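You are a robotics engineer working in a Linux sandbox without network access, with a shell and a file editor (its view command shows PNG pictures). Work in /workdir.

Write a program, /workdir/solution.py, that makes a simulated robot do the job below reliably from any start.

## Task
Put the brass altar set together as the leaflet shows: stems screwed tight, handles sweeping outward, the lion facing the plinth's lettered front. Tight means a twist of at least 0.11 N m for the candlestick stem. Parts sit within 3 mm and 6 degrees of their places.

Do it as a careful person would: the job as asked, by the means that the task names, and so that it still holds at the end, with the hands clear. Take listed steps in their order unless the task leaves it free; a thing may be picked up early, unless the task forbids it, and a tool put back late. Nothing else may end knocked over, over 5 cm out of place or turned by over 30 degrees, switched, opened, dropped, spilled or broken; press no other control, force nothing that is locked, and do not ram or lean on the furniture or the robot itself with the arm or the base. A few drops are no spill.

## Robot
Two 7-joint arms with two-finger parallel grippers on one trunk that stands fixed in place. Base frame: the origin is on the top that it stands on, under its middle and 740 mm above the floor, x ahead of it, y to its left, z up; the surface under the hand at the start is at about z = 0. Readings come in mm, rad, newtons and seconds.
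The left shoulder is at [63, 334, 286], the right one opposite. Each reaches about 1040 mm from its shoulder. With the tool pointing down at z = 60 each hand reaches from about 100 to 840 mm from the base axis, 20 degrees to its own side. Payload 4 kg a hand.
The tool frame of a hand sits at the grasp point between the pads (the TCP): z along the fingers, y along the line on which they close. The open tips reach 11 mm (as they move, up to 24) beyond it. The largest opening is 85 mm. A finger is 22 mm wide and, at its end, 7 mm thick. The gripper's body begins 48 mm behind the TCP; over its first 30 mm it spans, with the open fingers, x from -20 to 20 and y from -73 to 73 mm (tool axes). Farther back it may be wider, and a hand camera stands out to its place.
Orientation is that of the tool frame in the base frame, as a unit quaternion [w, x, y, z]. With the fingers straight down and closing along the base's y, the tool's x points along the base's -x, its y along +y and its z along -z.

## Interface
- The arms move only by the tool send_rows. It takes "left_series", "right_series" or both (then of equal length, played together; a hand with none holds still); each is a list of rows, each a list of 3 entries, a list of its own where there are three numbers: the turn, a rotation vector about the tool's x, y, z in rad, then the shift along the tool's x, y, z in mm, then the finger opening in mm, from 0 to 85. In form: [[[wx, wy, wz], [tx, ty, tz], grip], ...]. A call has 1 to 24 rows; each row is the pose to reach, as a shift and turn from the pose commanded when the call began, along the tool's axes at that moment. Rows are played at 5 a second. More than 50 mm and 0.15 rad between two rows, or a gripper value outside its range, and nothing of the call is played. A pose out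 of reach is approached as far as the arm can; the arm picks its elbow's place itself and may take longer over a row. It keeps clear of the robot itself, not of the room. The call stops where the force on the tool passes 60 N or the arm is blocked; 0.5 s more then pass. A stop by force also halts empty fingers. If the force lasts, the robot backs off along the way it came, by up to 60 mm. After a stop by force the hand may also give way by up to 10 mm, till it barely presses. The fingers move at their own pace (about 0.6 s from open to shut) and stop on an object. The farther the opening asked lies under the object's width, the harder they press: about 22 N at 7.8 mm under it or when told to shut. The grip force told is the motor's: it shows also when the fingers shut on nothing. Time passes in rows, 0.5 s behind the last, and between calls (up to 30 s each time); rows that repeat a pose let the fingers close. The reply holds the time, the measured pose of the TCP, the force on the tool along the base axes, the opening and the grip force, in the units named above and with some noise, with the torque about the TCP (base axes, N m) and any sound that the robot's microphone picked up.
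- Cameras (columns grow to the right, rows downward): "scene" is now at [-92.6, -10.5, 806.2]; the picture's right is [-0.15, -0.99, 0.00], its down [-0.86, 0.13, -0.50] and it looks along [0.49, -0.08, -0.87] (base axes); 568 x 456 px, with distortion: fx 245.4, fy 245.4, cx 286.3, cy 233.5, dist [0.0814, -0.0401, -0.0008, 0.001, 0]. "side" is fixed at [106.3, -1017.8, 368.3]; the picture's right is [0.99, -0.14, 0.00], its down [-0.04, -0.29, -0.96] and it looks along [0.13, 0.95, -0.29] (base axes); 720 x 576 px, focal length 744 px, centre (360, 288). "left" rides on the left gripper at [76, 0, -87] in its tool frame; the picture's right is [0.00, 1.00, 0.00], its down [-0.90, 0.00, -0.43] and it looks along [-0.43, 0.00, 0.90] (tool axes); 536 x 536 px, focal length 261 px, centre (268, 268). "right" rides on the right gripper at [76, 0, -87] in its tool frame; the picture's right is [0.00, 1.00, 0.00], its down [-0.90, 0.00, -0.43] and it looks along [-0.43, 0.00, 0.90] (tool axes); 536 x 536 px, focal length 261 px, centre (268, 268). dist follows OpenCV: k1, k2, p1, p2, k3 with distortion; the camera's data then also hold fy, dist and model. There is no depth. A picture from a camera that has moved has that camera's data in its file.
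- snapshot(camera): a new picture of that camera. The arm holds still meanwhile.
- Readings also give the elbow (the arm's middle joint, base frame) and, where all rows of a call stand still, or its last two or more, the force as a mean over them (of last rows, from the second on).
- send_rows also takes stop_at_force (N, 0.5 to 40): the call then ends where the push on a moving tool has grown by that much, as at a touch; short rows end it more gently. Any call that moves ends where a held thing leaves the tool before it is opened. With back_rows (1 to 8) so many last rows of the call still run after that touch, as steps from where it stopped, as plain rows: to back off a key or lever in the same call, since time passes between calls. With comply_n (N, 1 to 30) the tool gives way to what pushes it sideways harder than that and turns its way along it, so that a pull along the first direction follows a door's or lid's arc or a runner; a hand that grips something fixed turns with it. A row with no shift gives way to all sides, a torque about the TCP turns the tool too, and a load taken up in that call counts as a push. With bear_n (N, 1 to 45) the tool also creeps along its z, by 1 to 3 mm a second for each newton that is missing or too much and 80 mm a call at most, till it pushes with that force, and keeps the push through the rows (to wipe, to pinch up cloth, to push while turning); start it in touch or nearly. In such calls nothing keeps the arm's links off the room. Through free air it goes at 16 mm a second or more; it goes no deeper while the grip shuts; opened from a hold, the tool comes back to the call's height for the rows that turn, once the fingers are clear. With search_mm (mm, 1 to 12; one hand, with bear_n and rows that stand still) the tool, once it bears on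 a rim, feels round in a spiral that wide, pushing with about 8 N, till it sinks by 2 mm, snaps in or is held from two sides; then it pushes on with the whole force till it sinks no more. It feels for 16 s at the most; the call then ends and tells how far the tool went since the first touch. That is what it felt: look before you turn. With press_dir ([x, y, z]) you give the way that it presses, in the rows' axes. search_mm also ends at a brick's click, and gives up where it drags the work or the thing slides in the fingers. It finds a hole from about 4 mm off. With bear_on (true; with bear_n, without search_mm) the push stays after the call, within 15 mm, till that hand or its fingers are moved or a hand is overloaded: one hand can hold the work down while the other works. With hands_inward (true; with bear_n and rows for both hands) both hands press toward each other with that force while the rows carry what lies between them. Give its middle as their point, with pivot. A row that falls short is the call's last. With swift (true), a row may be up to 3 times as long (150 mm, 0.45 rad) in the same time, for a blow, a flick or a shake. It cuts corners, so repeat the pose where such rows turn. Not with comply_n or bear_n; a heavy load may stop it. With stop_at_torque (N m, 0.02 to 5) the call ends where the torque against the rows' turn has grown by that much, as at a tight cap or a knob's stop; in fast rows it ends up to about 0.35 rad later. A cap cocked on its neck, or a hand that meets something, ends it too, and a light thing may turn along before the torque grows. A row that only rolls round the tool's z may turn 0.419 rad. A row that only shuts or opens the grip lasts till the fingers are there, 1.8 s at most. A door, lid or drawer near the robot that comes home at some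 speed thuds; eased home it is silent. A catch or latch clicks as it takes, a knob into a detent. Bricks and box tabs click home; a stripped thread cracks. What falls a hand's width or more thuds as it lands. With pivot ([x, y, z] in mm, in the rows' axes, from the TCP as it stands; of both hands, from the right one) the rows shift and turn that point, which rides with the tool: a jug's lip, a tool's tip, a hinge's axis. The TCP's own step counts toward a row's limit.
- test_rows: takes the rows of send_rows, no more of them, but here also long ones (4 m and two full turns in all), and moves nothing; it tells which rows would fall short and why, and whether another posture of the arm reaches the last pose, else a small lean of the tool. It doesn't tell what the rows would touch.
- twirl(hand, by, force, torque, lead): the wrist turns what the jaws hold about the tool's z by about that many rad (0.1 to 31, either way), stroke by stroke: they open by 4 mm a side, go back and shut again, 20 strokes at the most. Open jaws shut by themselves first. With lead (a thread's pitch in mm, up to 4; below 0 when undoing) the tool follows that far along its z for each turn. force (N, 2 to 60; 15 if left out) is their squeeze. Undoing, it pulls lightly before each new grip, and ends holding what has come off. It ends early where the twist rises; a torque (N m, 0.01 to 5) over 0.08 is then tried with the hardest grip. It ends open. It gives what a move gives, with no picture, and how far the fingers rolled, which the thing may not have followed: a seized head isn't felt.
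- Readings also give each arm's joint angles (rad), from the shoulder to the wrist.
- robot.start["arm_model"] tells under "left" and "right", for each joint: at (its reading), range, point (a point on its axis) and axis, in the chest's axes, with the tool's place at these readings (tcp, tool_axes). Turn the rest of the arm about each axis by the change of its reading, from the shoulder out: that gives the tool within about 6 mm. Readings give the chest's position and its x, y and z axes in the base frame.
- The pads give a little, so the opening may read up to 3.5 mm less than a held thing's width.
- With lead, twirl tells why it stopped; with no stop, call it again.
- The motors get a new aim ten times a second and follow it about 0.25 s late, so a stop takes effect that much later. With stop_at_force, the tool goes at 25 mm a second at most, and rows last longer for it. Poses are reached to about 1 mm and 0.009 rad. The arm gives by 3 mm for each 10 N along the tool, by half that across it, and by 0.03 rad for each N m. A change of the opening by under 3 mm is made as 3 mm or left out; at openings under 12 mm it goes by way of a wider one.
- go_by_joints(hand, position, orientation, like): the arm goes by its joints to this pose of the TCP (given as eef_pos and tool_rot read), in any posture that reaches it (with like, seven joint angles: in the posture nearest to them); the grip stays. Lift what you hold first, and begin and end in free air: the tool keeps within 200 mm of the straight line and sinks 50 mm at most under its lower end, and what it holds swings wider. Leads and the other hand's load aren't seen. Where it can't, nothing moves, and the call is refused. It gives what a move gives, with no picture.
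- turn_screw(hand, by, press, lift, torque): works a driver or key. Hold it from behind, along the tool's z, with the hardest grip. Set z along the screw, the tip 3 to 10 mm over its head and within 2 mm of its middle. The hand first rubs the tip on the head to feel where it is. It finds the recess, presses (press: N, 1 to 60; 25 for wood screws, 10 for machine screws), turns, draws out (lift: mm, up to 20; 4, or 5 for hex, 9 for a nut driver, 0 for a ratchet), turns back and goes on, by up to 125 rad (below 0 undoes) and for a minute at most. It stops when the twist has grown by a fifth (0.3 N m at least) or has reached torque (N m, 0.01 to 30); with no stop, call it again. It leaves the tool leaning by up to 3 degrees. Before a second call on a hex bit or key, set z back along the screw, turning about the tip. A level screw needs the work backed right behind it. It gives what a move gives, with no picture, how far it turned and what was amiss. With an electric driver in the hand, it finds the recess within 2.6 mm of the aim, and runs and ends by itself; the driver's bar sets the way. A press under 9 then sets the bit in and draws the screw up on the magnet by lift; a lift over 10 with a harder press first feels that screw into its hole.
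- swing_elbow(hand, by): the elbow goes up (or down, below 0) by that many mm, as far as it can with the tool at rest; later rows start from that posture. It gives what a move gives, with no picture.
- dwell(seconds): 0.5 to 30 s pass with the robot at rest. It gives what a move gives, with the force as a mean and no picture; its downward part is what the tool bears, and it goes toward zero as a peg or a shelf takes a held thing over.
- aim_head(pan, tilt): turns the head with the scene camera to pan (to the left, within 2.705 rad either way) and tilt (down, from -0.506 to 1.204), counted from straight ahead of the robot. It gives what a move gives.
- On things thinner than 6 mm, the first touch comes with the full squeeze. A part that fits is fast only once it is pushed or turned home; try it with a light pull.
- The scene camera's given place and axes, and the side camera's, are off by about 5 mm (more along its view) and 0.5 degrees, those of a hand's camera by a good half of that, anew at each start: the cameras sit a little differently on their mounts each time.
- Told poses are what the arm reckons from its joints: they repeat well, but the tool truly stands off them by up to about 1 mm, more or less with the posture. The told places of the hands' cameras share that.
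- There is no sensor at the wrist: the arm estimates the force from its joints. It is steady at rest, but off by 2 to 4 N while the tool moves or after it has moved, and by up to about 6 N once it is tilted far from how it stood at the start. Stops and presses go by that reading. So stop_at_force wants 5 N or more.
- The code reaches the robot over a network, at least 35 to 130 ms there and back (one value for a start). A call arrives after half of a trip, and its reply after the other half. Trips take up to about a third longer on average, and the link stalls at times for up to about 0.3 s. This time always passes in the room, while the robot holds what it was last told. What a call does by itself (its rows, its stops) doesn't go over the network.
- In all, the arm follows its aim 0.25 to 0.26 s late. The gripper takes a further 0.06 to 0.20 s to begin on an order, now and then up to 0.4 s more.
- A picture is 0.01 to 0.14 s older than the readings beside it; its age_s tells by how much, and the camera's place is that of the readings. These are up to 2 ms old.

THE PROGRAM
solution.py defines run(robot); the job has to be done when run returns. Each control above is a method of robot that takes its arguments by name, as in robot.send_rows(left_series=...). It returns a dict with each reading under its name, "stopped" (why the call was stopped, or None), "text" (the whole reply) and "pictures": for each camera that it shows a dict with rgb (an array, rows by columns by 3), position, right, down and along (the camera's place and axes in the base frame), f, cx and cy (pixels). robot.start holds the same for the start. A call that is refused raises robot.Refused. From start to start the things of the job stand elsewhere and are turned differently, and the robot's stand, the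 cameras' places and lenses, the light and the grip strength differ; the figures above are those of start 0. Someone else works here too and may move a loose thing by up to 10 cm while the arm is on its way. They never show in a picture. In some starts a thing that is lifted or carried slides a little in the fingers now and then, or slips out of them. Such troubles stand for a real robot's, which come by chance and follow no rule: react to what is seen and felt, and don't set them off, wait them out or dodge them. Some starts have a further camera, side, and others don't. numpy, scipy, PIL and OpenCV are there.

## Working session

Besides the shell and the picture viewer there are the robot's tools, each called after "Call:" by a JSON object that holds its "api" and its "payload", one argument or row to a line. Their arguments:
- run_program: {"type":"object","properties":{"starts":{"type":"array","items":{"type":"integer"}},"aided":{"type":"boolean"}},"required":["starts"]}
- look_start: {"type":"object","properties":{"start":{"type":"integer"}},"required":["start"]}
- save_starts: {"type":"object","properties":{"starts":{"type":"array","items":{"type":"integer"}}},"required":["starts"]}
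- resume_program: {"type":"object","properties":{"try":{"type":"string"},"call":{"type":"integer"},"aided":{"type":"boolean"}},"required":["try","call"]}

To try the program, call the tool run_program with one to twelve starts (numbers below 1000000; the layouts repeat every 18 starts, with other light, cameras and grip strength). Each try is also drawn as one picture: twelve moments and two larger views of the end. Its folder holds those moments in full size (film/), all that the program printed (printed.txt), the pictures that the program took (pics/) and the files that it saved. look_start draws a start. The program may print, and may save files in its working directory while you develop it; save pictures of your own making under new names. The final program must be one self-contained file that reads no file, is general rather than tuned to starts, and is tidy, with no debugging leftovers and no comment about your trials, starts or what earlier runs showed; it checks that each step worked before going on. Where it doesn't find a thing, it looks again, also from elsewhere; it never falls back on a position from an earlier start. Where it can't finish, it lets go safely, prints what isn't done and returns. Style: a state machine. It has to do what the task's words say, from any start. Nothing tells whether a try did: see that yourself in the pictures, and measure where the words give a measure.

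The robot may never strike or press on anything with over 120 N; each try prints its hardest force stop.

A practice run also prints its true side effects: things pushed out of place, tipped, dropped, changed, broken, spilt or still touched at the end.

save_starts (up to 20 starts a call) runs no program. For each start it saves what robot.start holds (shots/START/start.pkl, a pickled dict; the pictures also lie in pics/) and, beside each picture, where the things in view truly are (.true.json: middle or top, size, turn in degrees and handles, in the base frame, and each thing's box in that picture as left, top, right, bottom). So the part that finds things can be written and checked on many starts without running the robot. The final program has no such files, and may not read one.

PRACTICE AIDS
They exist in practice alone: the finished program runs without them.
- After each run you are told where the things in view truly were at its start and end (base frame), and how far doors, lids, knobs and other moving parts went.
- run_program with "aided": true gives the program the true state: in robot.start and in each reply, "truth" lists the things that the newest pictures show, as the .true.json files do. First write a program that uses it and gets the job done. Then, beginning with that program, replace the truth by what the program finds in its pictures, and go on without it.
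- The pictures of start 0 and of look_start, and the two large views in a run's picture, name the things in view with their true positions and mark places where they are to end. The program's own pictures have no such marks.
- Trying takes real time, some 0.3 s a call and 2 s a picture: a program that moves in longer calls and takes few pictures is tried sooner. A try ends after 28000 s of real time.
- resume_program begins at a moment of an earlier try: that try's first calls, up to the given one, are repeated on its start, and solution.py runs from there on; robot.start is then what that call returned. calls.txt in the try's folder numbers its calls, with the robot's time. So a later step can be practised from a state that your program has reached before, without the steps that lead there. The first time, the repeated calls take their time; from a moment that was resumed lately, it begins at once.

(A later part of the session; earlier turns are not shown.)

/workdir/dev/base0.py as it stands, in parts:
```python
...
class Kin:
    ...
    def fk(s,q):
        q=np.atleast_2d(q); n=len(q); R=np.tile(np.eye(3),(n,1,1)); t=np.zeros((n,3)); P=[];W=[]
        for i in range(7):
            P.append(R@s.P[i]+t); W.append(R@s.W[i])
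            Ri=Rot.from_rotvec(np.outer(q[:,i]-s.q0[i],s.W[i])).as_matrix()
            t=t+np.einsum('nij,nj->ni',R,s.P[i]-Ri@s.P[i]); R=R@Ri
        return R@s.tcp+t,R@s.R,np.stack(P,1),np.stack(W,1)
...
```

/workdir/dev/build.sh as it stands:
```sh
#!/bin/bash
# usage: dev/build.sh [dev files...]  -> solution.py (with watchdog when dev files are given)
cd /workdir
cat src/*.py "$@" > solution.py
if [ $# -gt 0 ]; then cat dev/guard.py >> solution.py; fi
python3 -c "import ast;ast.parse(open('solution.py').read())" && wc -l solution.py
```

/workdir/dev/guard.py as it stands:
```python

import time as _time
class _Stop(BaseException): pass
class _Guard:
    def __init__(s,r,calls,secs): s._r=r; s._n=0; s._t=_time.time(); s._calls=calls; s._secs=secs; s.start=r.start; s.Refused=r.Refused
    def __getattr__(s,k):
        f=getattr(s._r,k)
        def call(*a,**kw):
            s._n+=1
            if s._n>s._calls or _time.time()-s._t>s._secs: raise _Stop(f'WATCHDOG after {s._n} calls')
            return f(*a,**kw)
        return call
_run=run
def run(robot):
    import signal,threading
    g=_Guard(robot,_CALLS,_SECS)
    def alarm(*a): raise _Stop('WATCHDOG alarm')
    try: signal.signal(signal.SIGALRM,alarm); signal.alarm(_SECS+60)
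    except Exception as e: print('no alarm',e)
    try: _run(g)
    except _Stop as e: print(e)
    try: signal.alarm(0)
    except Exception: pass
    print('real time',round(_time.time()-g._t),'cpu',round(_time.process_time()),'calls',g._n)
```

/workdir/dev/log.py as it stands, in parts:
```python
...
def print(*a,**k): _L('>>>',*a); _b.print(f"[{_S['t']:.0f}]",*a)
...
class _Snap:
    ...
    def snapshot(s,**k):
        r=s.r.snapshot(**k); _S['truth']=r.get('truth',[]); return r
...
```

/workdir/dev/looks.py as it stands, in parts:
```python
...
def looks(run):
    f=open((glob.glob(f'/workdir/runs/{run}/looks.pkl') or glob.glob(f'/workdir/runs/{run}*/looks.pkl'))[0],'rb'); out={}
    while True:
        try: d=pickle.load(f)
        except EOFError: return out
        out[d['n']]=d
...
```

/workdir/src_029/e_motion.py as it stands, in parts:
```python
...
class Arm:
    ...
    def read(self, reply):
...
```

```bash
cd /workdir; cat > /tmp/t.py <<'EOF'
from dev.looks import *
for run,rng in (('029_start54',range(36,55)),('029_start65',range(76,88))):
  L=looks(run); print(run)
  for n in rng:
    d=L[n]; print(n,d['state'],d['arm'],d['part'] and d['part'][0],d['tool'][:3,3].round(),[ (t['centre'],t['yaw'],t['tilt']) for t in d['truth'] if t['name']=='urn handle'])
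EOF
python3 - <<EOF
exec(open('/tmp/t.py').read())
EOF
grep -n "sound\|thud\|heard" runs/029_start*/log.txt | cut -c1-160 | head -40
```

```text
029_start54
36 align left handle [367. -20. 156.] [([368.0, -16.0, 139.0], 81.0, 0), ([350.0, -126.0, 117.0], -99.0, 0)]
37 check left handle [367. -21. 174.] [([368.0, -16.0, 117.0], 80.0, 0), ([350.0, -126.0, 117.0], -99.0, 0)]
38 check left handle [367. -20. 214.] [([368.0, -16.0, 117.0], 80.0, 0), ([350.0, -126.0, 117.0], -99.0, 0)]
39 approach right lid [ 256. -537.  139.] [([368.0, -16.0, 117.0], 80.0, 0), ([350.0, -126.0, 117.0], -99.0, 0)]
40 approach right lid [ 253. -521.   86.] [([368.0, -16.0, 117.0], 80.0, 0), ([350.0, -126.0, 117.0], -99.0, 0)]
41 approach right lid [ 251. -513.   53.] [([368.0, -16.0, 117.0], 80.0, 0), ([350.0, -126.0, 117.0], -99.0, 0)]
42 grasp right lid [ 251. -513.   78.] [([368.0, -16.0, 117.0], 80.0, 0), ([350.0, -126.0, 117.0], -99.0, 0)]
43 align right lid [358. -71. 200.] [([368.0, -16.0, 117.0], 80.0, 0), ([350.0, -126.0, 117.0], -99.0, 0)]
44 align right lid [358. -71. 181.] [([368.0, -16.0, 117.0], 80.0, 0), ([350.0, -126.0, 117.0], -99.0, 0)]
45 check right lid [369. -73. 201.] [([368.0, -16.0, 117.0], 80.0, 0), ([350.0, -126.0, 117.0], -99.0, 0)]
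46 check right lid [368. -72. 241.] [([368.0, -16.0, 117.0], 80.0, 0), ([350.0, -126.0, 117.0], -99.0, 0)]
47 approach right stem [ 275. -390.  178.] [([368.0, -16.0, 117.0], 80.0, 0), ([350.0, -126.0, 117.0], -99.0, 0)]
48 approach right stem [ 275. -390.  123.] [([368.0, -16.0, 117.0], 80.0, 0), ([350.0, -126.0, 117.0], -99.0, 0)]
49 approach right stem [ 275. -390.   88.] [([368.0, -16.0, 117.0], 80.0, 0), ([350.0, -126.0, 117.0], -99.0, 0)]
50 grasp right stem [ 276. -390.  112.] [([368.0, -16.0, 117.0], 80.0, 0), ([350.0, -126.0, 117.0], -99.0, 0)]
51 align right stem [ 342. -180.  180.] [([368.0, -16.0, 117.0], 80.0, 0), ([350.0, -126.0, 117.0], -99.0, 0)]
52 align right stem [ 342. -179.  160.] [([368.0, -16.0, 117.0], 80.0, 0), ([350.0, -126.0, 117.0], -99.0, 0)]
53 check right stem [ 341. -181.  179.] [([216.0, 46.0, 6.0], -115.0, 90), ([351.0, -128.0, 117.0], -99.0, 0)]
54 check right stem [ 342. -180.  219.] [([216.0, 46.0, 6.0], -115.0, 90), ([351.0, -128.0, 117.0], -99.0, 0)]
029_start65
76 insert left handle [348. 140. 143.] [([348.0, 155.0, 128.0], -86.0, 3), ([339.0, 262.0, 117.0], 95.0, 0)]
77 check left handle [351. 101. 153.] [([348.0, 150.0, 117.0], -86.0, 0), ([339.0, 262.0, 117.0], 96.0, 0)]
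78 check left handle [351. 101. 194.] [([348.0, 150.0, 117.0], -86.0, 0), ([339.0, 262.0, 117.0], 96.0, 0)]
79 approach left lid [ 134. -149.  139.] [([348.0, 150.0, 117.0], -86.0, 0), ([339.0, 262.0, 117.0], 96.0, 0)]
80 approach left lid [ 122. -156.   86.] [([348.0, 150.0, 117.0], -86.0, 0), ([339.0, 262.0, 117.0], 96.0, 0)]
81 approach left lid [ 114. -160.   52.] [([348.0, 150.0, 117.0], -86.0, 0), ([339.0, 262.0, 117.0], 96.0, 0)]
82 grasp left lid [ 114. -160.   77.] [([348.0, 150.0, 117.0], -86.0, 0), ([339.0, 262.0, 117.0], 96.0, 0)]
83 align left lid [342. 209. 199.] [([348.0, 150.0, 117.0], -86.0, 0), ([339.0, 262.0, 117.0], 96.0, 0)]
84 align left lid [342. 208. 178.] [([348.0, 150.0, 117.0], -86.0, 0), ([339.0, 262.0, 117.0], 96.0, 0)]
85 check left lid [352. 208. 199.] [([237.0, 144.0, 6.0], -23.0, 90), ([339.0, 262.0, 117.0], 94.0, 0)]
86 check left lid [352. 208. 240.] [([237.0, 144.0, 6.0], -23.0, 90), ([339.0, 262.0, 117.0], 94.0, 0)]
87 approach left stem [ 311. -184.  107.] [([237.0, 144.0, 6.0], -23.0, 90), ([339.0, 262.0, 117.0], 94.0, 0)]
```

```bash
cd /workdir; grep -n "^== \(insert\|release\|screw\|check\)\|off home" runs/029_start54/log.txt | head -24 | cut -c1-150; echo; grep -n "^== \(insert\|release\|screw\|check\|align\)\|off home\|#8[3-6]" runs/029_start65/log.txt | cut -c1-170 | sed -n '/#83/,+14p'; sed -n 1,40p dev/probe2.py
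```

```text
19:== insert t=167 call=70 cpu=31
20:   off home [-0.6   0.04  1.46] [0.1 0.  0.2] F [-1.6  0.2 -2.3] -> release
21:== release t=171 call=72 cpu=31
22:== check t=175 call=74 cpu=31
39:== insert t=225 call=101 cpu=35
40:   off home [-0.21  0.1   1.12] [-0.   0.1 -0.1] F [ 1.2 -1.   1.3] -> release
41:== release t=230 call=103 cpu=35
42:== check t=233 call=105 cpu=35
59:== insert t=272 call=131 cpu=38
60:   off home [-0.19  0.4   0.45] [ 0.  -0.1  0.3] F [ 0.1 -1.2  0.5] -> release
61:== release t=276 call=133 cpu=38
62:== check t=280 call=135 cpu=38
79:== insert t=328 call=163 cpu=43
80:   off home [ 0.06 -0.65 -0.03] [0.1 0.2 0. ] F [-1.   0.9 -2.7] -> release
81:== release t=332 call=165 cpu=43
82:== check t=336 call=167 cpu=43
99:== insert t=372 call=192 cpu=50
101:   off home [ 0.13 -0.78  3.39] [ 0.1 -0.1  0.1] F [-1.  -0.8  1. ] -> screw
102:== screw t=376 call=194 cpu=50
106:== release t=490 call=196 cpu=50
107:== check t=494 call=198 cpu=50
130:== release t=569 call=227 cpu=78
147:== insert t=630 call=262 cpu=85
149:   off home [-0.11  0.15  3.39] [ 0.1  0.1 -0.1] F [ 0.  -0.3  1. ] -> screw

165:   #83 load 0.74 w 16.9 moved [ 0.19 -0.02  0.04] [ 0.1 -0.1  0. ] | true[ 0.5 -0.1 -0.5] yaw -85.0 (-85) tilt 0 (0)
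166:   #83 locate urn 0.74 moved [-1.19 -0.75 -0.78] [0.3 0.4 0.1] | true[ 1.3 -0.9  1.1] yaw -85.0 (-85) tilt 0 (0)
167:   #84 load 0.77 w 16.9 moved [0.12 0.01 0.07] [ 0. -0.  0.] | true[ 0.3  0.1 -0.7] yaw -85.0 (-85) tilt 1 (0)
168:   #84 locate urn 0.70 moved [ 0.54 -0.3   0.  ] [-0.  -0.1 -0.1] | true[ 0.8 -0.7  1.1] yaw -85.0 (-85) tilt 0 (0)
169:== insert t=614 call=319 cpu=70
170:   off home [0.01 0.04 0.23] [-0.2 -0.1  0.1] F [-0.6  0.1  1.9] -> release
171:== release t=618 call=321 cpu=70
172:== check t=622 call=323 cpu=70
173:   #86 locate urn 0.60 moved [-0.97  0.13 -0.44] [-0.1 -0.2 -0.1] | true[ 2.  -0.9  1.5] yaw -86.0 (-85) tilt 0 (0)
174:   #86 seated lid True home share 0.72 contrast 0.80
187:== release t=692 call=349 cpu=114
199:== align t=780 call=385 cpu=121
204:== insert t=783 call=389 cpu=122
206:   off home [0.26 0.23 3.87] [-0.1  0.3  0.1] F [ 1.9  0.1 -2.4] -> screw
207:== screw t=787 call=391 cpu=122
_CALLS,_SECS=100,600
def run(robot):
    r=robot.dwell(seconds=1); print(r['right_eef_pos'],r['right_elbow'],r['right_joint angles'],r['right_force'],r['right_torque'])
    robot.aim_head(pan=-1.2,tilt=1.0); p=robot.snapshot(camera='scene')['pictures']['scene']; cv2.imwrite('a.png',p['rgb'][...,2::-1])
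    try: p=robot.snapshot(camera='side')['pictures']['side']; cv2.imwrite('b.png',p['rgb'][...,2::-1])
    except Exception as e: print(e)
```

```bash
cd /workdir; cat > dev/probe7.py <<'EOF'
_CALLS,_SECS=60,600
def run(robot):
    np.set_printoptions(suppress=True,precision=2,linewidth=200)
    name='left' if robot.start['left_gripper_width']<60 and robot.start['left_grip_force']>8 else 'right'
    r=robot.dwell(seconds=0.5)
    def say(w,r): print(w,r[name+'_eef_pos'],r.get(name+'_mean force'),r[name+'_force'],r[name+'_gripper_width'],r['stopped'],[ (k,r[k]) for k in r if 'sound' in k or 'hear' in k],[(t['name'][:9],t['centre'],t['yaw'],t['tilt']) for t in r.get('truth',[]) if t['name'] in('urn handle','lion lid')])
    say('start',r)
    from scipy.spatial.transform import Rotation as R
    Rm=R.from_quat(np.roll(r[name+'_tool_rot'],-1)).as_matrix(); dn=(-Rm[2]).tolist()
    def row(d): return [[0,0,0],[d*x for x in dn],0]
    r=robot.send_rows(**{name+'_series':[row(0)]*14},bear_n=30,press_dir=dn); say('press',r); print(r['text'][:700])
    r=robot.dwell(seconds=0.5); say('dwell',r)
    for i in range(6):
        r=robot.send_rows(**{name+'_series':[row(-2)]*4}); say('pull',r)
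    say('pic',robot.snapshot(camera=name))
EOF
bash dev/build.sh dev/probe7.py
```

```text
2064 solution.py
```

Call:
{"api": "resume_program", "payload": {
  "try": "029_start54",
  "call": 133,
  "aided": true
}}

```text
start 54: the program crashed; ended at 290 s after 10 calls; force stops 0; side effects: br urn is still touched; br handle0 is still touched; picture: runs/031_start54/film.png
truly, at the start (base frame, mm): altar plinth middle [359.0, -72.0, 31.0], turned -99.0 degrees; brass urn middle [384.0, -323.0, 51.0], turned 83.0 degrees; urn handle middle [201.0, -356.0, 45.0], turned -85.0 degrees; urn handle middle [207.0, -421.0, 45.0], turned -85.0 degrees; lion lid middle [251.0, -515.0, 32.0], turned -164.0 degrees; drip pan middle [114.0, 21.0, 7.0], turned -19.0 degrees; candle socket middle [213.0, 2.0, 16.0], turned -122.0 degrees; drip pan middle [281.0, 387.0, 7.0], turned -90.0 degrees; candle socket middle [218.0, 107.0, 16.0], turned -123.0 degrees; candlestick stem middle [333.0, 225.0, 14.0], turned -103.0 degrees; candlestick stem middle [275.0, -390.0, 45.0], turned -127.0 degrees; gift box leaflet middle [551.0, -430.0, 133.0], turned 90.0 degrees; red gift box lid flap middle [530.0, -50.0, 2.0], turned to -0.0 degrees (shut 90.0, open 0.0); xylophone leaflet middle [559.0, -870.0, 133.0], turned -90.0 degrees; teal banded bamboo tube middle [335.0, -829.0, 9.0], turned -90.0 degrees; red gift box lid middle [597.0, -50.0, 2.0], turned to -0.0 degrees (shut 90.0, open 0.0)
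truly, at the end (base frame, mm): altar plinth middle [359.0, -72.0, 31.0], turned -99.0 degrees; brass urn middle [359.0, -71.0, 65.0], turned -99.0 degrees; urn handle middle [369.0, -16.0, 117.0], turned 81.0 degrees; urn handle middle [350.0, -126.0, 118.0], turned -99.0 degrees; lion lid middle [251.0, -515.0, 32.0], turned -164.0 degrees; drip pan middle [114.0, 21.0, 7.0], turned -19.0 degrees; candle socket middle [213.0, 2.0, 16.0], turned -122.0 degrees; drip pan middle [281.0, 387.0, 7.0], turned -90.0 degrees; candle socket middle [218.0, 107.0, 16.0], turned -123.0 degrees; candlestick stem middle [333.0, 225.0, 14.0], turned -103.0 degrees; candlestick stem middle [275.0, -390.0, 45.0], turned -127.0 degrees; red gift box lid flap middle [530.0, -50.0, 2.0], turned to -0.0 degrees (shut 90.0, open 0.0); red gift box lid middle [597.0, -50.0, 2.0], turned to -0.0 degrees (shut 90.0, open 0.0); red gift box right lid wing middle [595.0, 44.0, 2.0], turned to 0.0 degrees (shut 90.0, open 0.0); red gift box left lid wing middle [595.0, -144.0, 2.0], turned to 0.0 degrees (shut 90.0, open 0.0); red gift box back wall middle [669.0, -50.0, 2.0], turned to -0.0 degrees (shut 90.0, open 0.0)
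truly, parts that move: red gift box lid flap turns from 90 (shut) to 0 (open) degrees: -0 at the start, -0 to -0 on the way, -0 at the end; red gift box lid turns from 90 (shut) to 0 (open) degrees: -0 at the start, -0 to -0 on the way, -0 at the end; red gift box right lid wing turns from 90 (shut) to 0 (open) degrees: 0 at the start, 0 to 0 on the way, 0 at the end; red gift box left lid wing turns from 90 (shut) to 0 (open) degrees: 0 at the start, 0 to 0 on the way, 0 at the end; red gift box back wall turns from 90 (shut) to 0 (open) degrees: -0 at the start, -0 to -0 on the way, -0 at the end; red gift box left back ear turns from 90 (shut) to 0 (open) degrees: 0 at the start, 0 to 0 on the way, 0 at the end
01, 0.0, 1.592, 0.187]
right_elbow: [65.0, -391.9, 702.0]
left joints allow
dwell [367.7, -22.7, 115.8] [-5.26, 5.12, 30.68] [-5.3, 5.1, 30.7] 12.0 None [] [('urn handl', [369.0, -16.0, 117.0], 81.0, 0), ('urn handl', [350.0, -126.0, 118.0], -99.0, 0), ('lion lid', [251.0, -515.0, 32.0], -164.0, 0)]
pull [367.4, -22.5, 115.7] [-2.83, 3.03, 25.96] [-2.8, 3.0, 26.1] 12.0 None [] [('urn handl', [369.0, -16.0, 117.0], 81.0, 1), ('urn handl', [350.0, -125.0, 118.0], -99.0, 1), ('lion lid', [251.0, -515.0, 32.0], -164.0, 0)]
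pull [367.7, -22.5, 115.7] [-2.91, 1.89, 22.27] [-3.0, 2.0, 22.3] 12.0 None [] [('urn handl', [369.0, -16.0, 117.0], 81.0, 1), ('urn handl', [350.0, -125.0, 118.0], -99.0, 1), ('lion lid', [251.0, -515.0, 32.0], -164.0, 0)]
pull [367.5, -22.5, 115.7] [-1.3, 1.06, 17.76] [-1.3, 1.1, 17.8] 12.0 None [] [('urn handl', [369.0, -16.0, 117.0], 81.0, 1), ('urn handl', [350.0, -125.0, 118.0], -99.0, 1), ('lion lid', [251.0, -515.0, 32.0], -164.0, 0)]
pull [367.6, -22.6, 115.7] [-1.75, 0.11, 14.16] [-1.8, 0.1, 14.1] 12.0 None [] [('urn handl', [369.0, -16.0, 117.0], 81.0, 0), ('urn handl', [350.0, -126.0, 118.0], -99.0, 1), ('lion lid', [251.0, -515.0, 32.0], -164.0, 0)]
pull [367.5, -22.5, 115.7] [0.56, -0.66, 9.63] [0.5, -0.7, 9.6] 12.0 None [] [('urn handl', [369.0, -16.0, 117.0], 81.0, 0), ('urn handl', [350.0, -125.0, 118.0], -99.0, 1), ('lion lid', [251.0, -515.0, 32.0], -164.0, 0)]
pull [367.6, -22.7, 115.8] [0.05, -1.74, 6.03] [0.1, -1.8, 6.0] 12.0 None [] [('urn handl', [369.0, -16.0, 117.0], 81.0, 0), ('urn handl', [350.0, -126.0, 118.0], -99.0, 0), ('lion lid', [251.0, -515.0, 32.0], -164.0, 0)]
Traceback (most recent call last):
  File "solution.py", line 2060, in run
    try: _run(g)
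         ~~~~^^^
  File "solution.py", line 2040, in run
    say('pic',robot.snapshot(camera=name))
    ~~~^^^^^^^^^^^^^^^^^^^^^^^^^^^^^^^^^^^
  File "solution.py", line 2031, in say
    def say(w,r): print(w,r[name+'_eef_pos'],r.get(name+'_mean force'),r[name+'_force'],r[name+'_gripper_width'],r['stopped'],[ (k,r[k]) for k in r if 'sound' in k or 'hear' in k],[(t['name'][:9],t['centre'],t['yaw'],t['tilt']) for t in r.get('truth',[]) if t['name'] in('urn handle','lion lid')])
                          ~^^^^^^^^^^^^^^^^^
KeyError: 'left_eef_pos'
```

```bash
cd /workdir; python3 - <<'EOF'
s=open('dev/probe7.py').read()
s=s.replace("range(6)","range(7)").replace("row(-2)]*4","row(-(12 if i==0 else 2))]*4").replace("    say('pic',robot.snapshot(camera=name))\n","").replace("; print(r['text'][:700])","")
s=s.replace("r.get(name+'_mean force'),","").replace("if t['name'] in('urn handle','lion lid')","if t['name'] in('urn handle','lion lid','brass urn') and t['centre'][2]>60")
open('dev/probe7.py','w').write(s)
EOF
bash dev/build.sh dev/probe7.py
```

```text
2063 solution.py
```

Call:
{"api": "resume_program", "payload": {
  "try": "029_start54",
  "call": 133,
  "aided": true
}}

```text
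start 54: the program ran to its end; ended at 291 s after 10 calls; force stops 0; side effects: br handle0 is still touched; picture: runs/032_start54/film.png
truly, at the start (base frame, mm): altar plinth middle [359.0, -72.0, 31.0], turned -99.0 degrees; brass urn middle [384.0, -323.0, 51.0], turned 83.0 degrees; urn handle middle [201.0, -356.0, 45.0], turned -85.0 degrees; urn handle middle [207.0, -421.0, 45.0], turned -85.0 degrees; lion lid middle [251.0, -515.0, 32.0], turned -164.0 degrees; drip pan middle [114.0, 21.0, 7.0], turned -19.0 degrees; candle socket middle [213.0, 2.0, 16.0], turned -122.0 degrees; drip pan middle [281.0, 387.0, 7.0], turned -90.0 degrees; candle socket middle [218.0, 107.0, 16.0], turned -123.0 degrees; candlestick stem middle [333.0, 225.0, 14.0], turned -103.0 degrees; candlestick stem middle [275.0, -390.0, 45.0], turned -127.0 degrees; gift box leaflet middle [551.0, -430.0, 133.0], turned 90.0 degrees; red gift box lid flap middle [530.0, -50.0, 2.0], turned to -0.0 degrees (shut 90.0, open 0.0); xylophone leaflet middle [559.0, -870.0, 133.0], turned -90.0 degrees; teal banded bamboo tube middle [335.0, -829.0, 9.0], turned -90.0 degrees; red gift box lid middle [597.0, -50.0, 2.0], turned to -0.0 degrees (shut 90.0, open 0.0)
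truly, at the end (base frame, mm): altar plinth middle [359.0, -72.0, 31.0], turned -99.0 degrees; brass urn middle [359.0, -71.0, 65.0], turned -99.0 degrees; urn handle middle [368.0, -15.0, 127.0], turned 81.0 degrees; urn handle middle [350.0, -126.0, 117.0], turned -99.0 degrees; lion lid middle [251.0, -515.0, 32.0], turned -164.0 degrees; drip pan middle [114.0, 21.0, 7.0], turned -19.0 degrees; candle socket middle [213.0, 2.0, 16.0], turned -122.0 degrees; drip pan middle [281.0, 387.0, 7.0], turned -90.0 degrees; candle socket middle [218.0, 107.0, 16.0], turned -123.0 degrees; candlestick stem middle [333.0, 225.0, 14.0], turned -103.0 degrees; candlestick stem middle [275.0, -390.0, 45.0], turned -127.0 degrees; red gift box lid flap middle [530.0, -50.0, 2.0], turned to -0.0 degrees (shut 90.0, open 0.0); red gift box lid middle [597.0, -50.0, 2.0], turned to -0.0 degrees (shut 90.0, open 0.0); red gift box right lid wing middle [595.0, 44.0, 2.0], turned to 0.0 degrees (shut 90.0, open 0.0); red gift box left lid wing middle [595.0, -144.0, 2.0], turned to 0.0 degrees (shut 90.0, open 0.0); red gift box back wall middle [669.0, -50.0, 2.0], turned to -0.0 degrees (shut 90.0, open 0.0)
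truly, parts that move: red gift box lid flap turns from 90 (shut) to 0 (open) degrees: -0 at the start, -0 to -0 on the way, -0 at the end; red gift box lid turns from 90 (shut) to 0 (open) degrees: -0 at the start, -0 to -0 on the way, -0 at the end; red gift box right lid wing turns from 90 (shut) to 0 (open) degrees: 0 at the start, 0 to 0 on the way, 0 at the end; red gift box left lid wing turns from 90 (shut) to 0 (open) degrees: 0 at the start, 0 to 0 on the way, 0 at the end; red gift box back wall turns from 90 (shut) to 0 (open) degrees: -0 at the start, -0 to -0 on the way, -0 at the end
start [367.0, -20.5, 134.3] [0.1, -1.1, 0.4] 12.0 None [] [('brass urn', [359.0, -71.0, 65.0], -99.0, 0), ('urn handl', [368.0, -16.0, 117.0], 81.0, 0), ('urn handl', [350.0, -126.0, 117.0], -99.0, 0)]
press [367.6, -22.7, 115.8] [-5.3, 5.1, 30.8] 12.0 None [] [('brass urn', [359.0, -71.0, 65.0], -99.0, 0), ('urn handl', [369.0, -16.0, 117.0], 81.0, 0), ('urn handl', [350.0, -126.0, 118.0], -99.0, 0)]
dwell [367.7, -22.7, 115.8] [-5.3, 5.1, 30.7] 12.0 None [] [('brass urn', [359.0, -71.0, 65.0], -99.0, 0), ('urn handl', [369.0, -16.0, 117.0], 81.0, 0), ('urn handl', [350.0, -126.0, 118.0], -99.0, 0)]
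pull [367.5, -22.6, 115.8] [0.5, -1.7, 6.1] 12.0 None [] [('brass urn', [359.0, -71.0, 65.0], -99.0, 0), ('urn handl', [369.0, -16.0, 117.0], 81.0, 0), ('urn handl', [350.0, -126.0, 118.0], -99.0, 0)]
pull [367.3, -21.8, 115.8] [0.8, -3.5, 2.5] 12.0 None [] [('brass urn', [359.0, -71.0, 65.0], -99.0, 1), ('urn handl', [368.0, -15.0, 117.0], 81.0, 0), ('urn handl', [350.0, -125.0, 118.0], -99.0, 1)]
pull [367.0, -21.6, 115.9] [1.6, -3.9, -1.1] 12.0 None [] [('brass urn', [359.0, -71.0, 65.0], -99.0, 1), ('urn handl', [368.0, -15.0, 117.0], 81.0, 0), ('urn handl', [350.0, -125.0, 118.0], -99.0, 1)]
pull [366.8, -22.0, 118.6] [-0.4, -3.0, -0.6] 12.0 None [] [('brass urn', [359.0, -71.0, 65.0], -99.0, 0), ('urn handl', [368.0, -15.0, 120.0], 81.0, 0), ('urn handl', [350.0, -126.0, 117.0], -99.0, 0)]
pull [366.5, -21.5, 119.8] [0.2, -3.5, -1.5] 12.0 None [] [('brass urn', [359.0, -71.0, 65.0], -99.0, 1), ('urn handl', [368.0, -15.0, 121.0], 81.0, 0), ('urn handl', [350.0, -125.0, 118.0], -99.0, 1)]
pull [366.5, -21.0, 121.6] [-0.4, -4.2, -2.2] 12.0 None [] [('brass urn', [359.0, -71.0, 65.0], -99.0, 1), ('urn handl', [368.0, -15.0, 123.0], 81.0, 0), ('urn handl', [350.0, -125.0, 118.0], -99.0, 1)]
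pull [366.9, -21.4, 125.6] [-1.1, -4.2, 0.1] 12.0 None [] [('brass urn', [359.0, -71.0, 65.0], -99.0, 0), ('urn handl', [368.0, -15.0, 127.0], 81.0, 0), ('urn handl', [350.0, -126.0, 117.0], -99.0, 0)]
real time 19 cpu 1 calls 10
```

```bash
cd /workdir
cat > dev/probe8.py <<'EOF'
_CALLS,_SECS=60,600
def run(robot):
    np.set_printoptions(suppress=True,precision=2,linewidth=200)
    name='left'
    def say(w,r): print(w,r[name+'_eef_pos'],r[name+'_force'],r[name+'_gripper_width'],r['stopped'],[ (k,r[k]) for k in r if 'sound' in k or 'hear' in k],[(t['name'][:5],t['centre'],t['yaw'],t['tilt']) for t in r.get('truth',[]) if t['name'] in('urn handle','lion lid','brass urn')])
    say('start',robot.start)
    r=robot.dwell(seconds=0.5); say('dwell',r)
    robot.snapshot(camera='left')
    try: robot.snapshot(camera='side')
    except Exception: pass
    for w in (21,25,29,33):
        say(w,robot.send_rows(left_series=[[[0,0,0],[0,0,0],w]]*3))
EOF
bash dev/build.sh dev/probe8.py
```

```text
2061 solution.py
```

Call:
{"api": "resume_program", "payload": {
  "try": "029_start65",
  "call": 321,
  "aided": true
}}

```text
start 65: the program ran to its end; ended at 625 s after 7 calls; force stops 0; side effects: none; picture: runs/033_start65/film.png
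truly, at the start (base frame, mm): altar plinth middle [343.0, 206.0, 31.0], turned -85.0 degrees; brass urn middle [370.0, -36.0, 51.0], turned -76.0 degrees; urn handle middle [189.0, -1.0, 45.0], turned -127.0 degrees; urn handle middle [151.0, -53.0, 45.0], turned -127.0 degrees; lion lid middle [116.0, -160.0, 32.0], turned -60.0 degrees; drip pan middle [192.0, 150.0, 7.0], turned -110.0 degrees; candle socket middle [135.0, 266.0, 16.0], turned 172.0 degrees; drip pan middle [253.0, 523.0, 7.0], turned 143.0 degrees; candle socket middle [410.0, 427.0, 16.0], turned 142.0 degrees; candlestick stem middle [338.0, 476.0, 14.0], turned -76.0 degrees; candlestick stem middle [359.0, -197.0, 14.0], turned -162.0 degrees; altar set leaflet middle [576.0, 578.0, 133.0], turned -94.0 degrees; red gift box right lid wing middle [595.0, 294.0, 2.0], turned to 0.0 degrees (shut 90.0, open 0.0); gift box leaflet middle [551.0, -180.0, 133.0], turned 90.0 degrees; red gift box lid flap middle [530.0, 200.0, 2.0], turned to -0.0 degrees (shut 90.0, open 0.0); red gift box right back ear middle [670.0, 307.0, 2.0], turned to 0.0 degrees (shut 90.0, open 0.0)
truly, at the end (base frame, mm): altar plinth middle [343.0, 206.0, 31.0], turned -85.0 degrees; brass urn middle [344.0, 206.0, 65.0], turned -86.0 degrees; urn handle middle [237.0, 144.0, 6.0], turned -23.0 degrees; urn handle middle [339.0, 262.0, 117.0], turned 94.0 degrees; lion lid middle [344.0, 207.0, 140.0], turned -85.0 degrees; drip pan middle [181.0, 152.0, 7.0], turned -105.0 degrees; candle socket middle [135.0, 266.0, 16.0], turned 172.0 degrees; drip pan middle [252.0, 523.0, 7.0], turned 143.0 degrees; candle socket middle [410.0, 427.0, 16.0], turned 142.0 degrees; candlestick stem middle [336.0, 477.0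, 14.0], turned -154.0 degrees; candlestick stem middle [359.0, -197.0, 14.0], turned -162.0 degrees; red gift box lid flap middle [530.0, 200.0, 2.0], turned to -0.0 degrees (shut 90.0, open 0.0); red gift box lid middle [597.0, 200.0, 2.0], turned to -0.0 degrees (shut 90.0, open 0.0); red gift box right lid wing middle [595.0, 294.0, 2.0], turned to 0.0 degrees (shut 90.0, open 0.0); red gift box left lid wing middle [595.0, 105.0, 2.0], turned to 0.0 degrees (shut 90.0, open 0.0); handle stand middle [169.0, -27.0, 10.0], turned -127.0 degrees
truly, parts that move: red gift box right lid wing turns from 90 (shut) to 0 (open) degrees: 0 at the start, 0 to 0 on the way, 0 at the end; red gift box lid flap turns from 90 (shut) to 0 (open) degrees: -0 at the start, -0 to -0 on the way, -0 at the end; red gift box right back ear turns from 90 (shut) to 0 (open) degrees: 0 at the start, 0 to 0 on the way, 0 at the end; red gift box left lid wing turns from 90 (shut) to 0 (open) degrees: 0 at the start, 0 to 0 on the way, 0 at the end; red gift box lid turns from 90 (shut) to 0 (open) degrees: -0 at the start, -0 to -0 on the way, -0 at the end; red gift box left back ear turns from 90 (shut) to 0 (open) degrees: 0 at the start, 0 to 0 on the way, 0 at the end; red gift box back wall turns from 90 (shut) to 0 (open) degrees: -0 at the start, -0 to -0 on the way, -0 at the end
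start [342.0, 207.0, 160.4] [-0.6, 0.1, 1.9] 16.9 None [] [('brass', [344.0, 206.0, 65.0], -86.0, 0), ('urn h', [238.0, 139.0, 20.0], -32.0, 111), ('urn h', [339.0, 262.0, 117.0], 94.0, 0), ('lion ', [344.0, 207.0, 140.0], -85.0, 1)]
dwell [342.0, 207.1, 160.4] [-0.6, 0.1, 1.6] 16.9 None [] [('brass', [344.0, 206.0, 65.0], -86.0, 0), ('urn h', [237.0, 144.0, 6.0], -23.0, 90), ('urn h', [339.0, 262.0, 117.0], 94.0, 0), ('lion ', [344.0, 207.0, 140.0], -85.0, 1)]
21 [342.0, 207.1, 160.4] [-0.7, 0.1, 3.2] 21.2 None [] [('brass', [344.0, 206.0, 65.0], -86.0, 0), ('urn h', [237.0, 144.0, 6.0], -23.0, 90), ('urn h', [339.0, 262.0, 117.0], 94.0, 0), ('lion ', [344.0, 207.0, 140.0], -85.0, 0)]
25 [342.0, 207.1, 160.3] [-0.7, 0.1, 3.2] 25.2 None [] [('brass', [344.0, 206.0, 65.0], -86.0, 0), ('urn h', [237.0, 144.0, 6.0], -23.0, 90), ('urn h', [339.0, 262.0, 117.0], 94.0, 0), ('lion ', [344.0, 207.0, 140.0], -85.0, 0)]
29 [342.0, 207.1, 160.3] [-0.7, 0.1, 3.2] 29.2 None [] [('brass', [344.0, 206.0, 65.0], -86.0, 0), ('urn h', [237.0, 144.0, 6.0], -23.0, 90), ('urn h', [339.0, 262.0, 117.0], 94.0, 0), ('lion ', [344.0, 207.0, 140.0], -85.0, 0)]
33 [342.0, 207.1, 160.3] [-0.7, 0.1, 3.2] 33.1 None [] [('brass', [344.0, 206.0, 65.0], -86.0, 0), ('urn h', [237.0, 144.0, 6.0], -23.0, 90), ('urn h', [339.0, 262.0, 117.0], 94.0, 0), ('lion ', [344.0, 207.0, 140.0], -85.0, 0)]
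real time 8 cpu 1 calls 7
```

```bash
cd /workdir; grep -n "" runs/029_start58/log.txt | sed -n '/#31 /,/#47 /p' | cut -c1-175
```

```text
48:   #31 locate handle 0.79 moved [ 0.44  0.66 -1.31] [-0.  0.  0.] | true[-0.6 -0.9  0.1] yaw -110.0 (-110) tilt 0 (0)
49:   #32 locate handle 0.84 moved [-0.3   0.15  0.16] [ 0.  -0.1 -0.1] | true[-0.2 -1.  -0.1] yaw -110.0 (-110) tilt 0 (0)
50:   #33 locate handle 0.84 moved [0.15 0.2  0.59] [-0.  -0.   0.1] | true[-0.4 -1.2 -0.7] yaw -110.0 (-110) tilt 0 (0)
51:== grasp t=260 call=121 cpu=40
52:   #34 load 0.88 w 12.0 moved [ 2.44 -1.07 -0.45] [-1.5 -3.3  0.8] | true[-2.1 -1.1 -0.4] yaw -110.0 (-109) tilt 0 (4)
53:== carry t=264 call=124 cpu=40
54:== align t=272 call=127 cpu=41
55:   #35 load 0.79 w 12.0 moved [0.23 2.07 0.56] [ 2.7 -0.1 -0.6] | true[-1.4 -2.3 -0.5] yaw -97.0 (-97) tilt 3 (3)
56:   #35 locate urn 0.74 moved [ 0.14  0.35 -1.04] [ 0. -0.  0.] | true[-0.2 -1.  -0.4] yaw -96.0 (-96) tilt 0 (0)
57:   #36 load 0.72 w 12.0 moved [-0.1  -0.06 -0.37] [ 0.4  0.1 -0.3] | true[-1.4 -2.2 -0.4] yaw -96.0 (-96) tilt 4 (1)
58:   #36 locate urn 0.82 moved [-0.07  0.24  0.68] [-0.1  0.  -0. ] | true[-0.2 -1.3 -1. ] yaw -96.0 (-96) tilt 0 (0)
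59:== insert t=276 call=131 cpu=42
60:   stop: stopped in row 7 (left hand): the force on the tool changed by as much as was asked; the commanded pose now lies on the row's line, as far along as the tool got Fa
61:   #37 load 0.91 w 12.0 moved [-0.29 -1.7  -0.72] [-3.   0.4 -0.3] | true[-1.6 -1.6  0.1] yaw -96.0 (-97) tilt 4 (3)
62:   stop: stopped in row 6 (left hand): the force on the tool changed by as much as was asked; the commanded pose now lies on the row's line, as far along as the tool got Fa
63:   #38 load 0.88 w 12.0 moved [ 0.02 -0.09 -0.03] [-0.1  0.  -0.3] | true[-0.7 -1.5  0.4] yaw -95.0 (-96) tilt 3 (0)
64:   stop: stopped in row 8 (left hand): the force on the tool changed by as much as was asked; the commanded pose now lies on the row's line, as far along as the tool got Fa
65:   #39 load 0.82 w 12.0 moved [-0.01  0.15  0.06] [0.4 0.1 0.1] | true[-1.5 -1.7  0.7] yaw -95.0 (-96) tilt 3 (1)
66:   stop: stopped in row 7 (left hand): the force on the tool changed by as much as was asked; the commanded pose now lies on the row's line, as far along as the tool got Fa
67:   #40 load 0.67 w 12.0 moved [ 0.   -0.07 -0.01] [-0.2  0.1 -0.1] | true[-0.7 -1.7  0.5] yaw -95.0 (-96) tilt 3 (0)
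68:   stop: stopped in row 6 (left hand): the force on the tool changed by as much as was asked; the commanded pose now lies on the row's line, as far along as the tool got Fa
69:   #41 load 0.74 w 12.0 moved [0.01 0.01 0.01] [ 0.   0.  -0.1] | true[-1.1 -1.8  0.4] yaw -95.0 (-96) tilt 3 (0)
70:   stop: stopped in row 6 (left hand): the force on the tool changed by as much as was asked; the commanded pose now lies on the row's line, as far along as the tool got Fa
71:   #42 load 0.74 w 12.0 moved [ 0.02 -0.06 -0.02] [-0.1  0.  -0.2] | true[-1.5 -1.5  0.4] yaw -95.0 (-96) tilt 3 (0)
72:   off home [ 0.51 -2.53 30.73] [0.2 0.1 0.1] F [-0.9  1.2 -1.6] -> align
73:== align t=298 call=150 cpu=43
74:   #43 load 0.70 w 12.0 moved [-0.   -0.13 -0.07] [-0.2  0.1 -0.2] | true[-1.5 -1.6  0.8] yaw -95.0 (-96) tilt 3 (0)
75:   #43 locate urn 0.67 moved [-0.24 -0.13 -0.67] [0.1 0.  0.1] | true[ 0.1 -1.1 -0.4] yaw -96.0 (-96) tilt 0 (0)
76:   #44 load 0.75 w 12.0 moved [0.01 0.02 0.03] [ 0.  -0.  -0.2] | true[-1.3 -1.2  0.9] yaw -95.0 (-96) tilt 3 (0)
77:   #44 locate urn 0.60 moved [ 0.22 -0.02  0.3 ] [-0. -0. -0.] | true[-0.1 -1.2 -0.7] yaw -96.0 (-96) tilt 0 (0)
78:== insert t=301 call=154 cpu=43
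79:   stop: stopped in row 7 (left hand): the force on the tool changed by as much as was asked; the commanded pose now lies on the row's line, as far along as the tool got Fa
80:   #45 load 0.79 w 12.0 moved [-0.02  0.02 -0.01] [-0.   0.1  0. ] | true[-0.8 -1.7  0.6] yaw -95.0 (-96) tilt 3 (0)
81:   stop: stopped in row 7 (left hand): the force on the tool changed by as much as was asked; the commanded pose now lies on the row's line, as far along as the tool got Fa
82:   #46 load 0.79 w 12.0 moved [-0.01  0.05 -0.  ] [ 0.1  0.  -0. ] | true[-1.6 -1.4  0.5] yaw -94.0 (-96) tilt 3 (0)
83:   stop: stopped in row 8 (left hand): the force on the tool changed by as much as was asked; the commanded pose now lies on the row's line, as far along as the tool got Fa
84:   #47 load 0.81 w 12.0 moved [-0.01 -0.05 -0.01] [-0.1  0.  -0. ] | true[-1.9 -1.9  0.6] yaw -94.0 (-96) tilt 3 (0)
```

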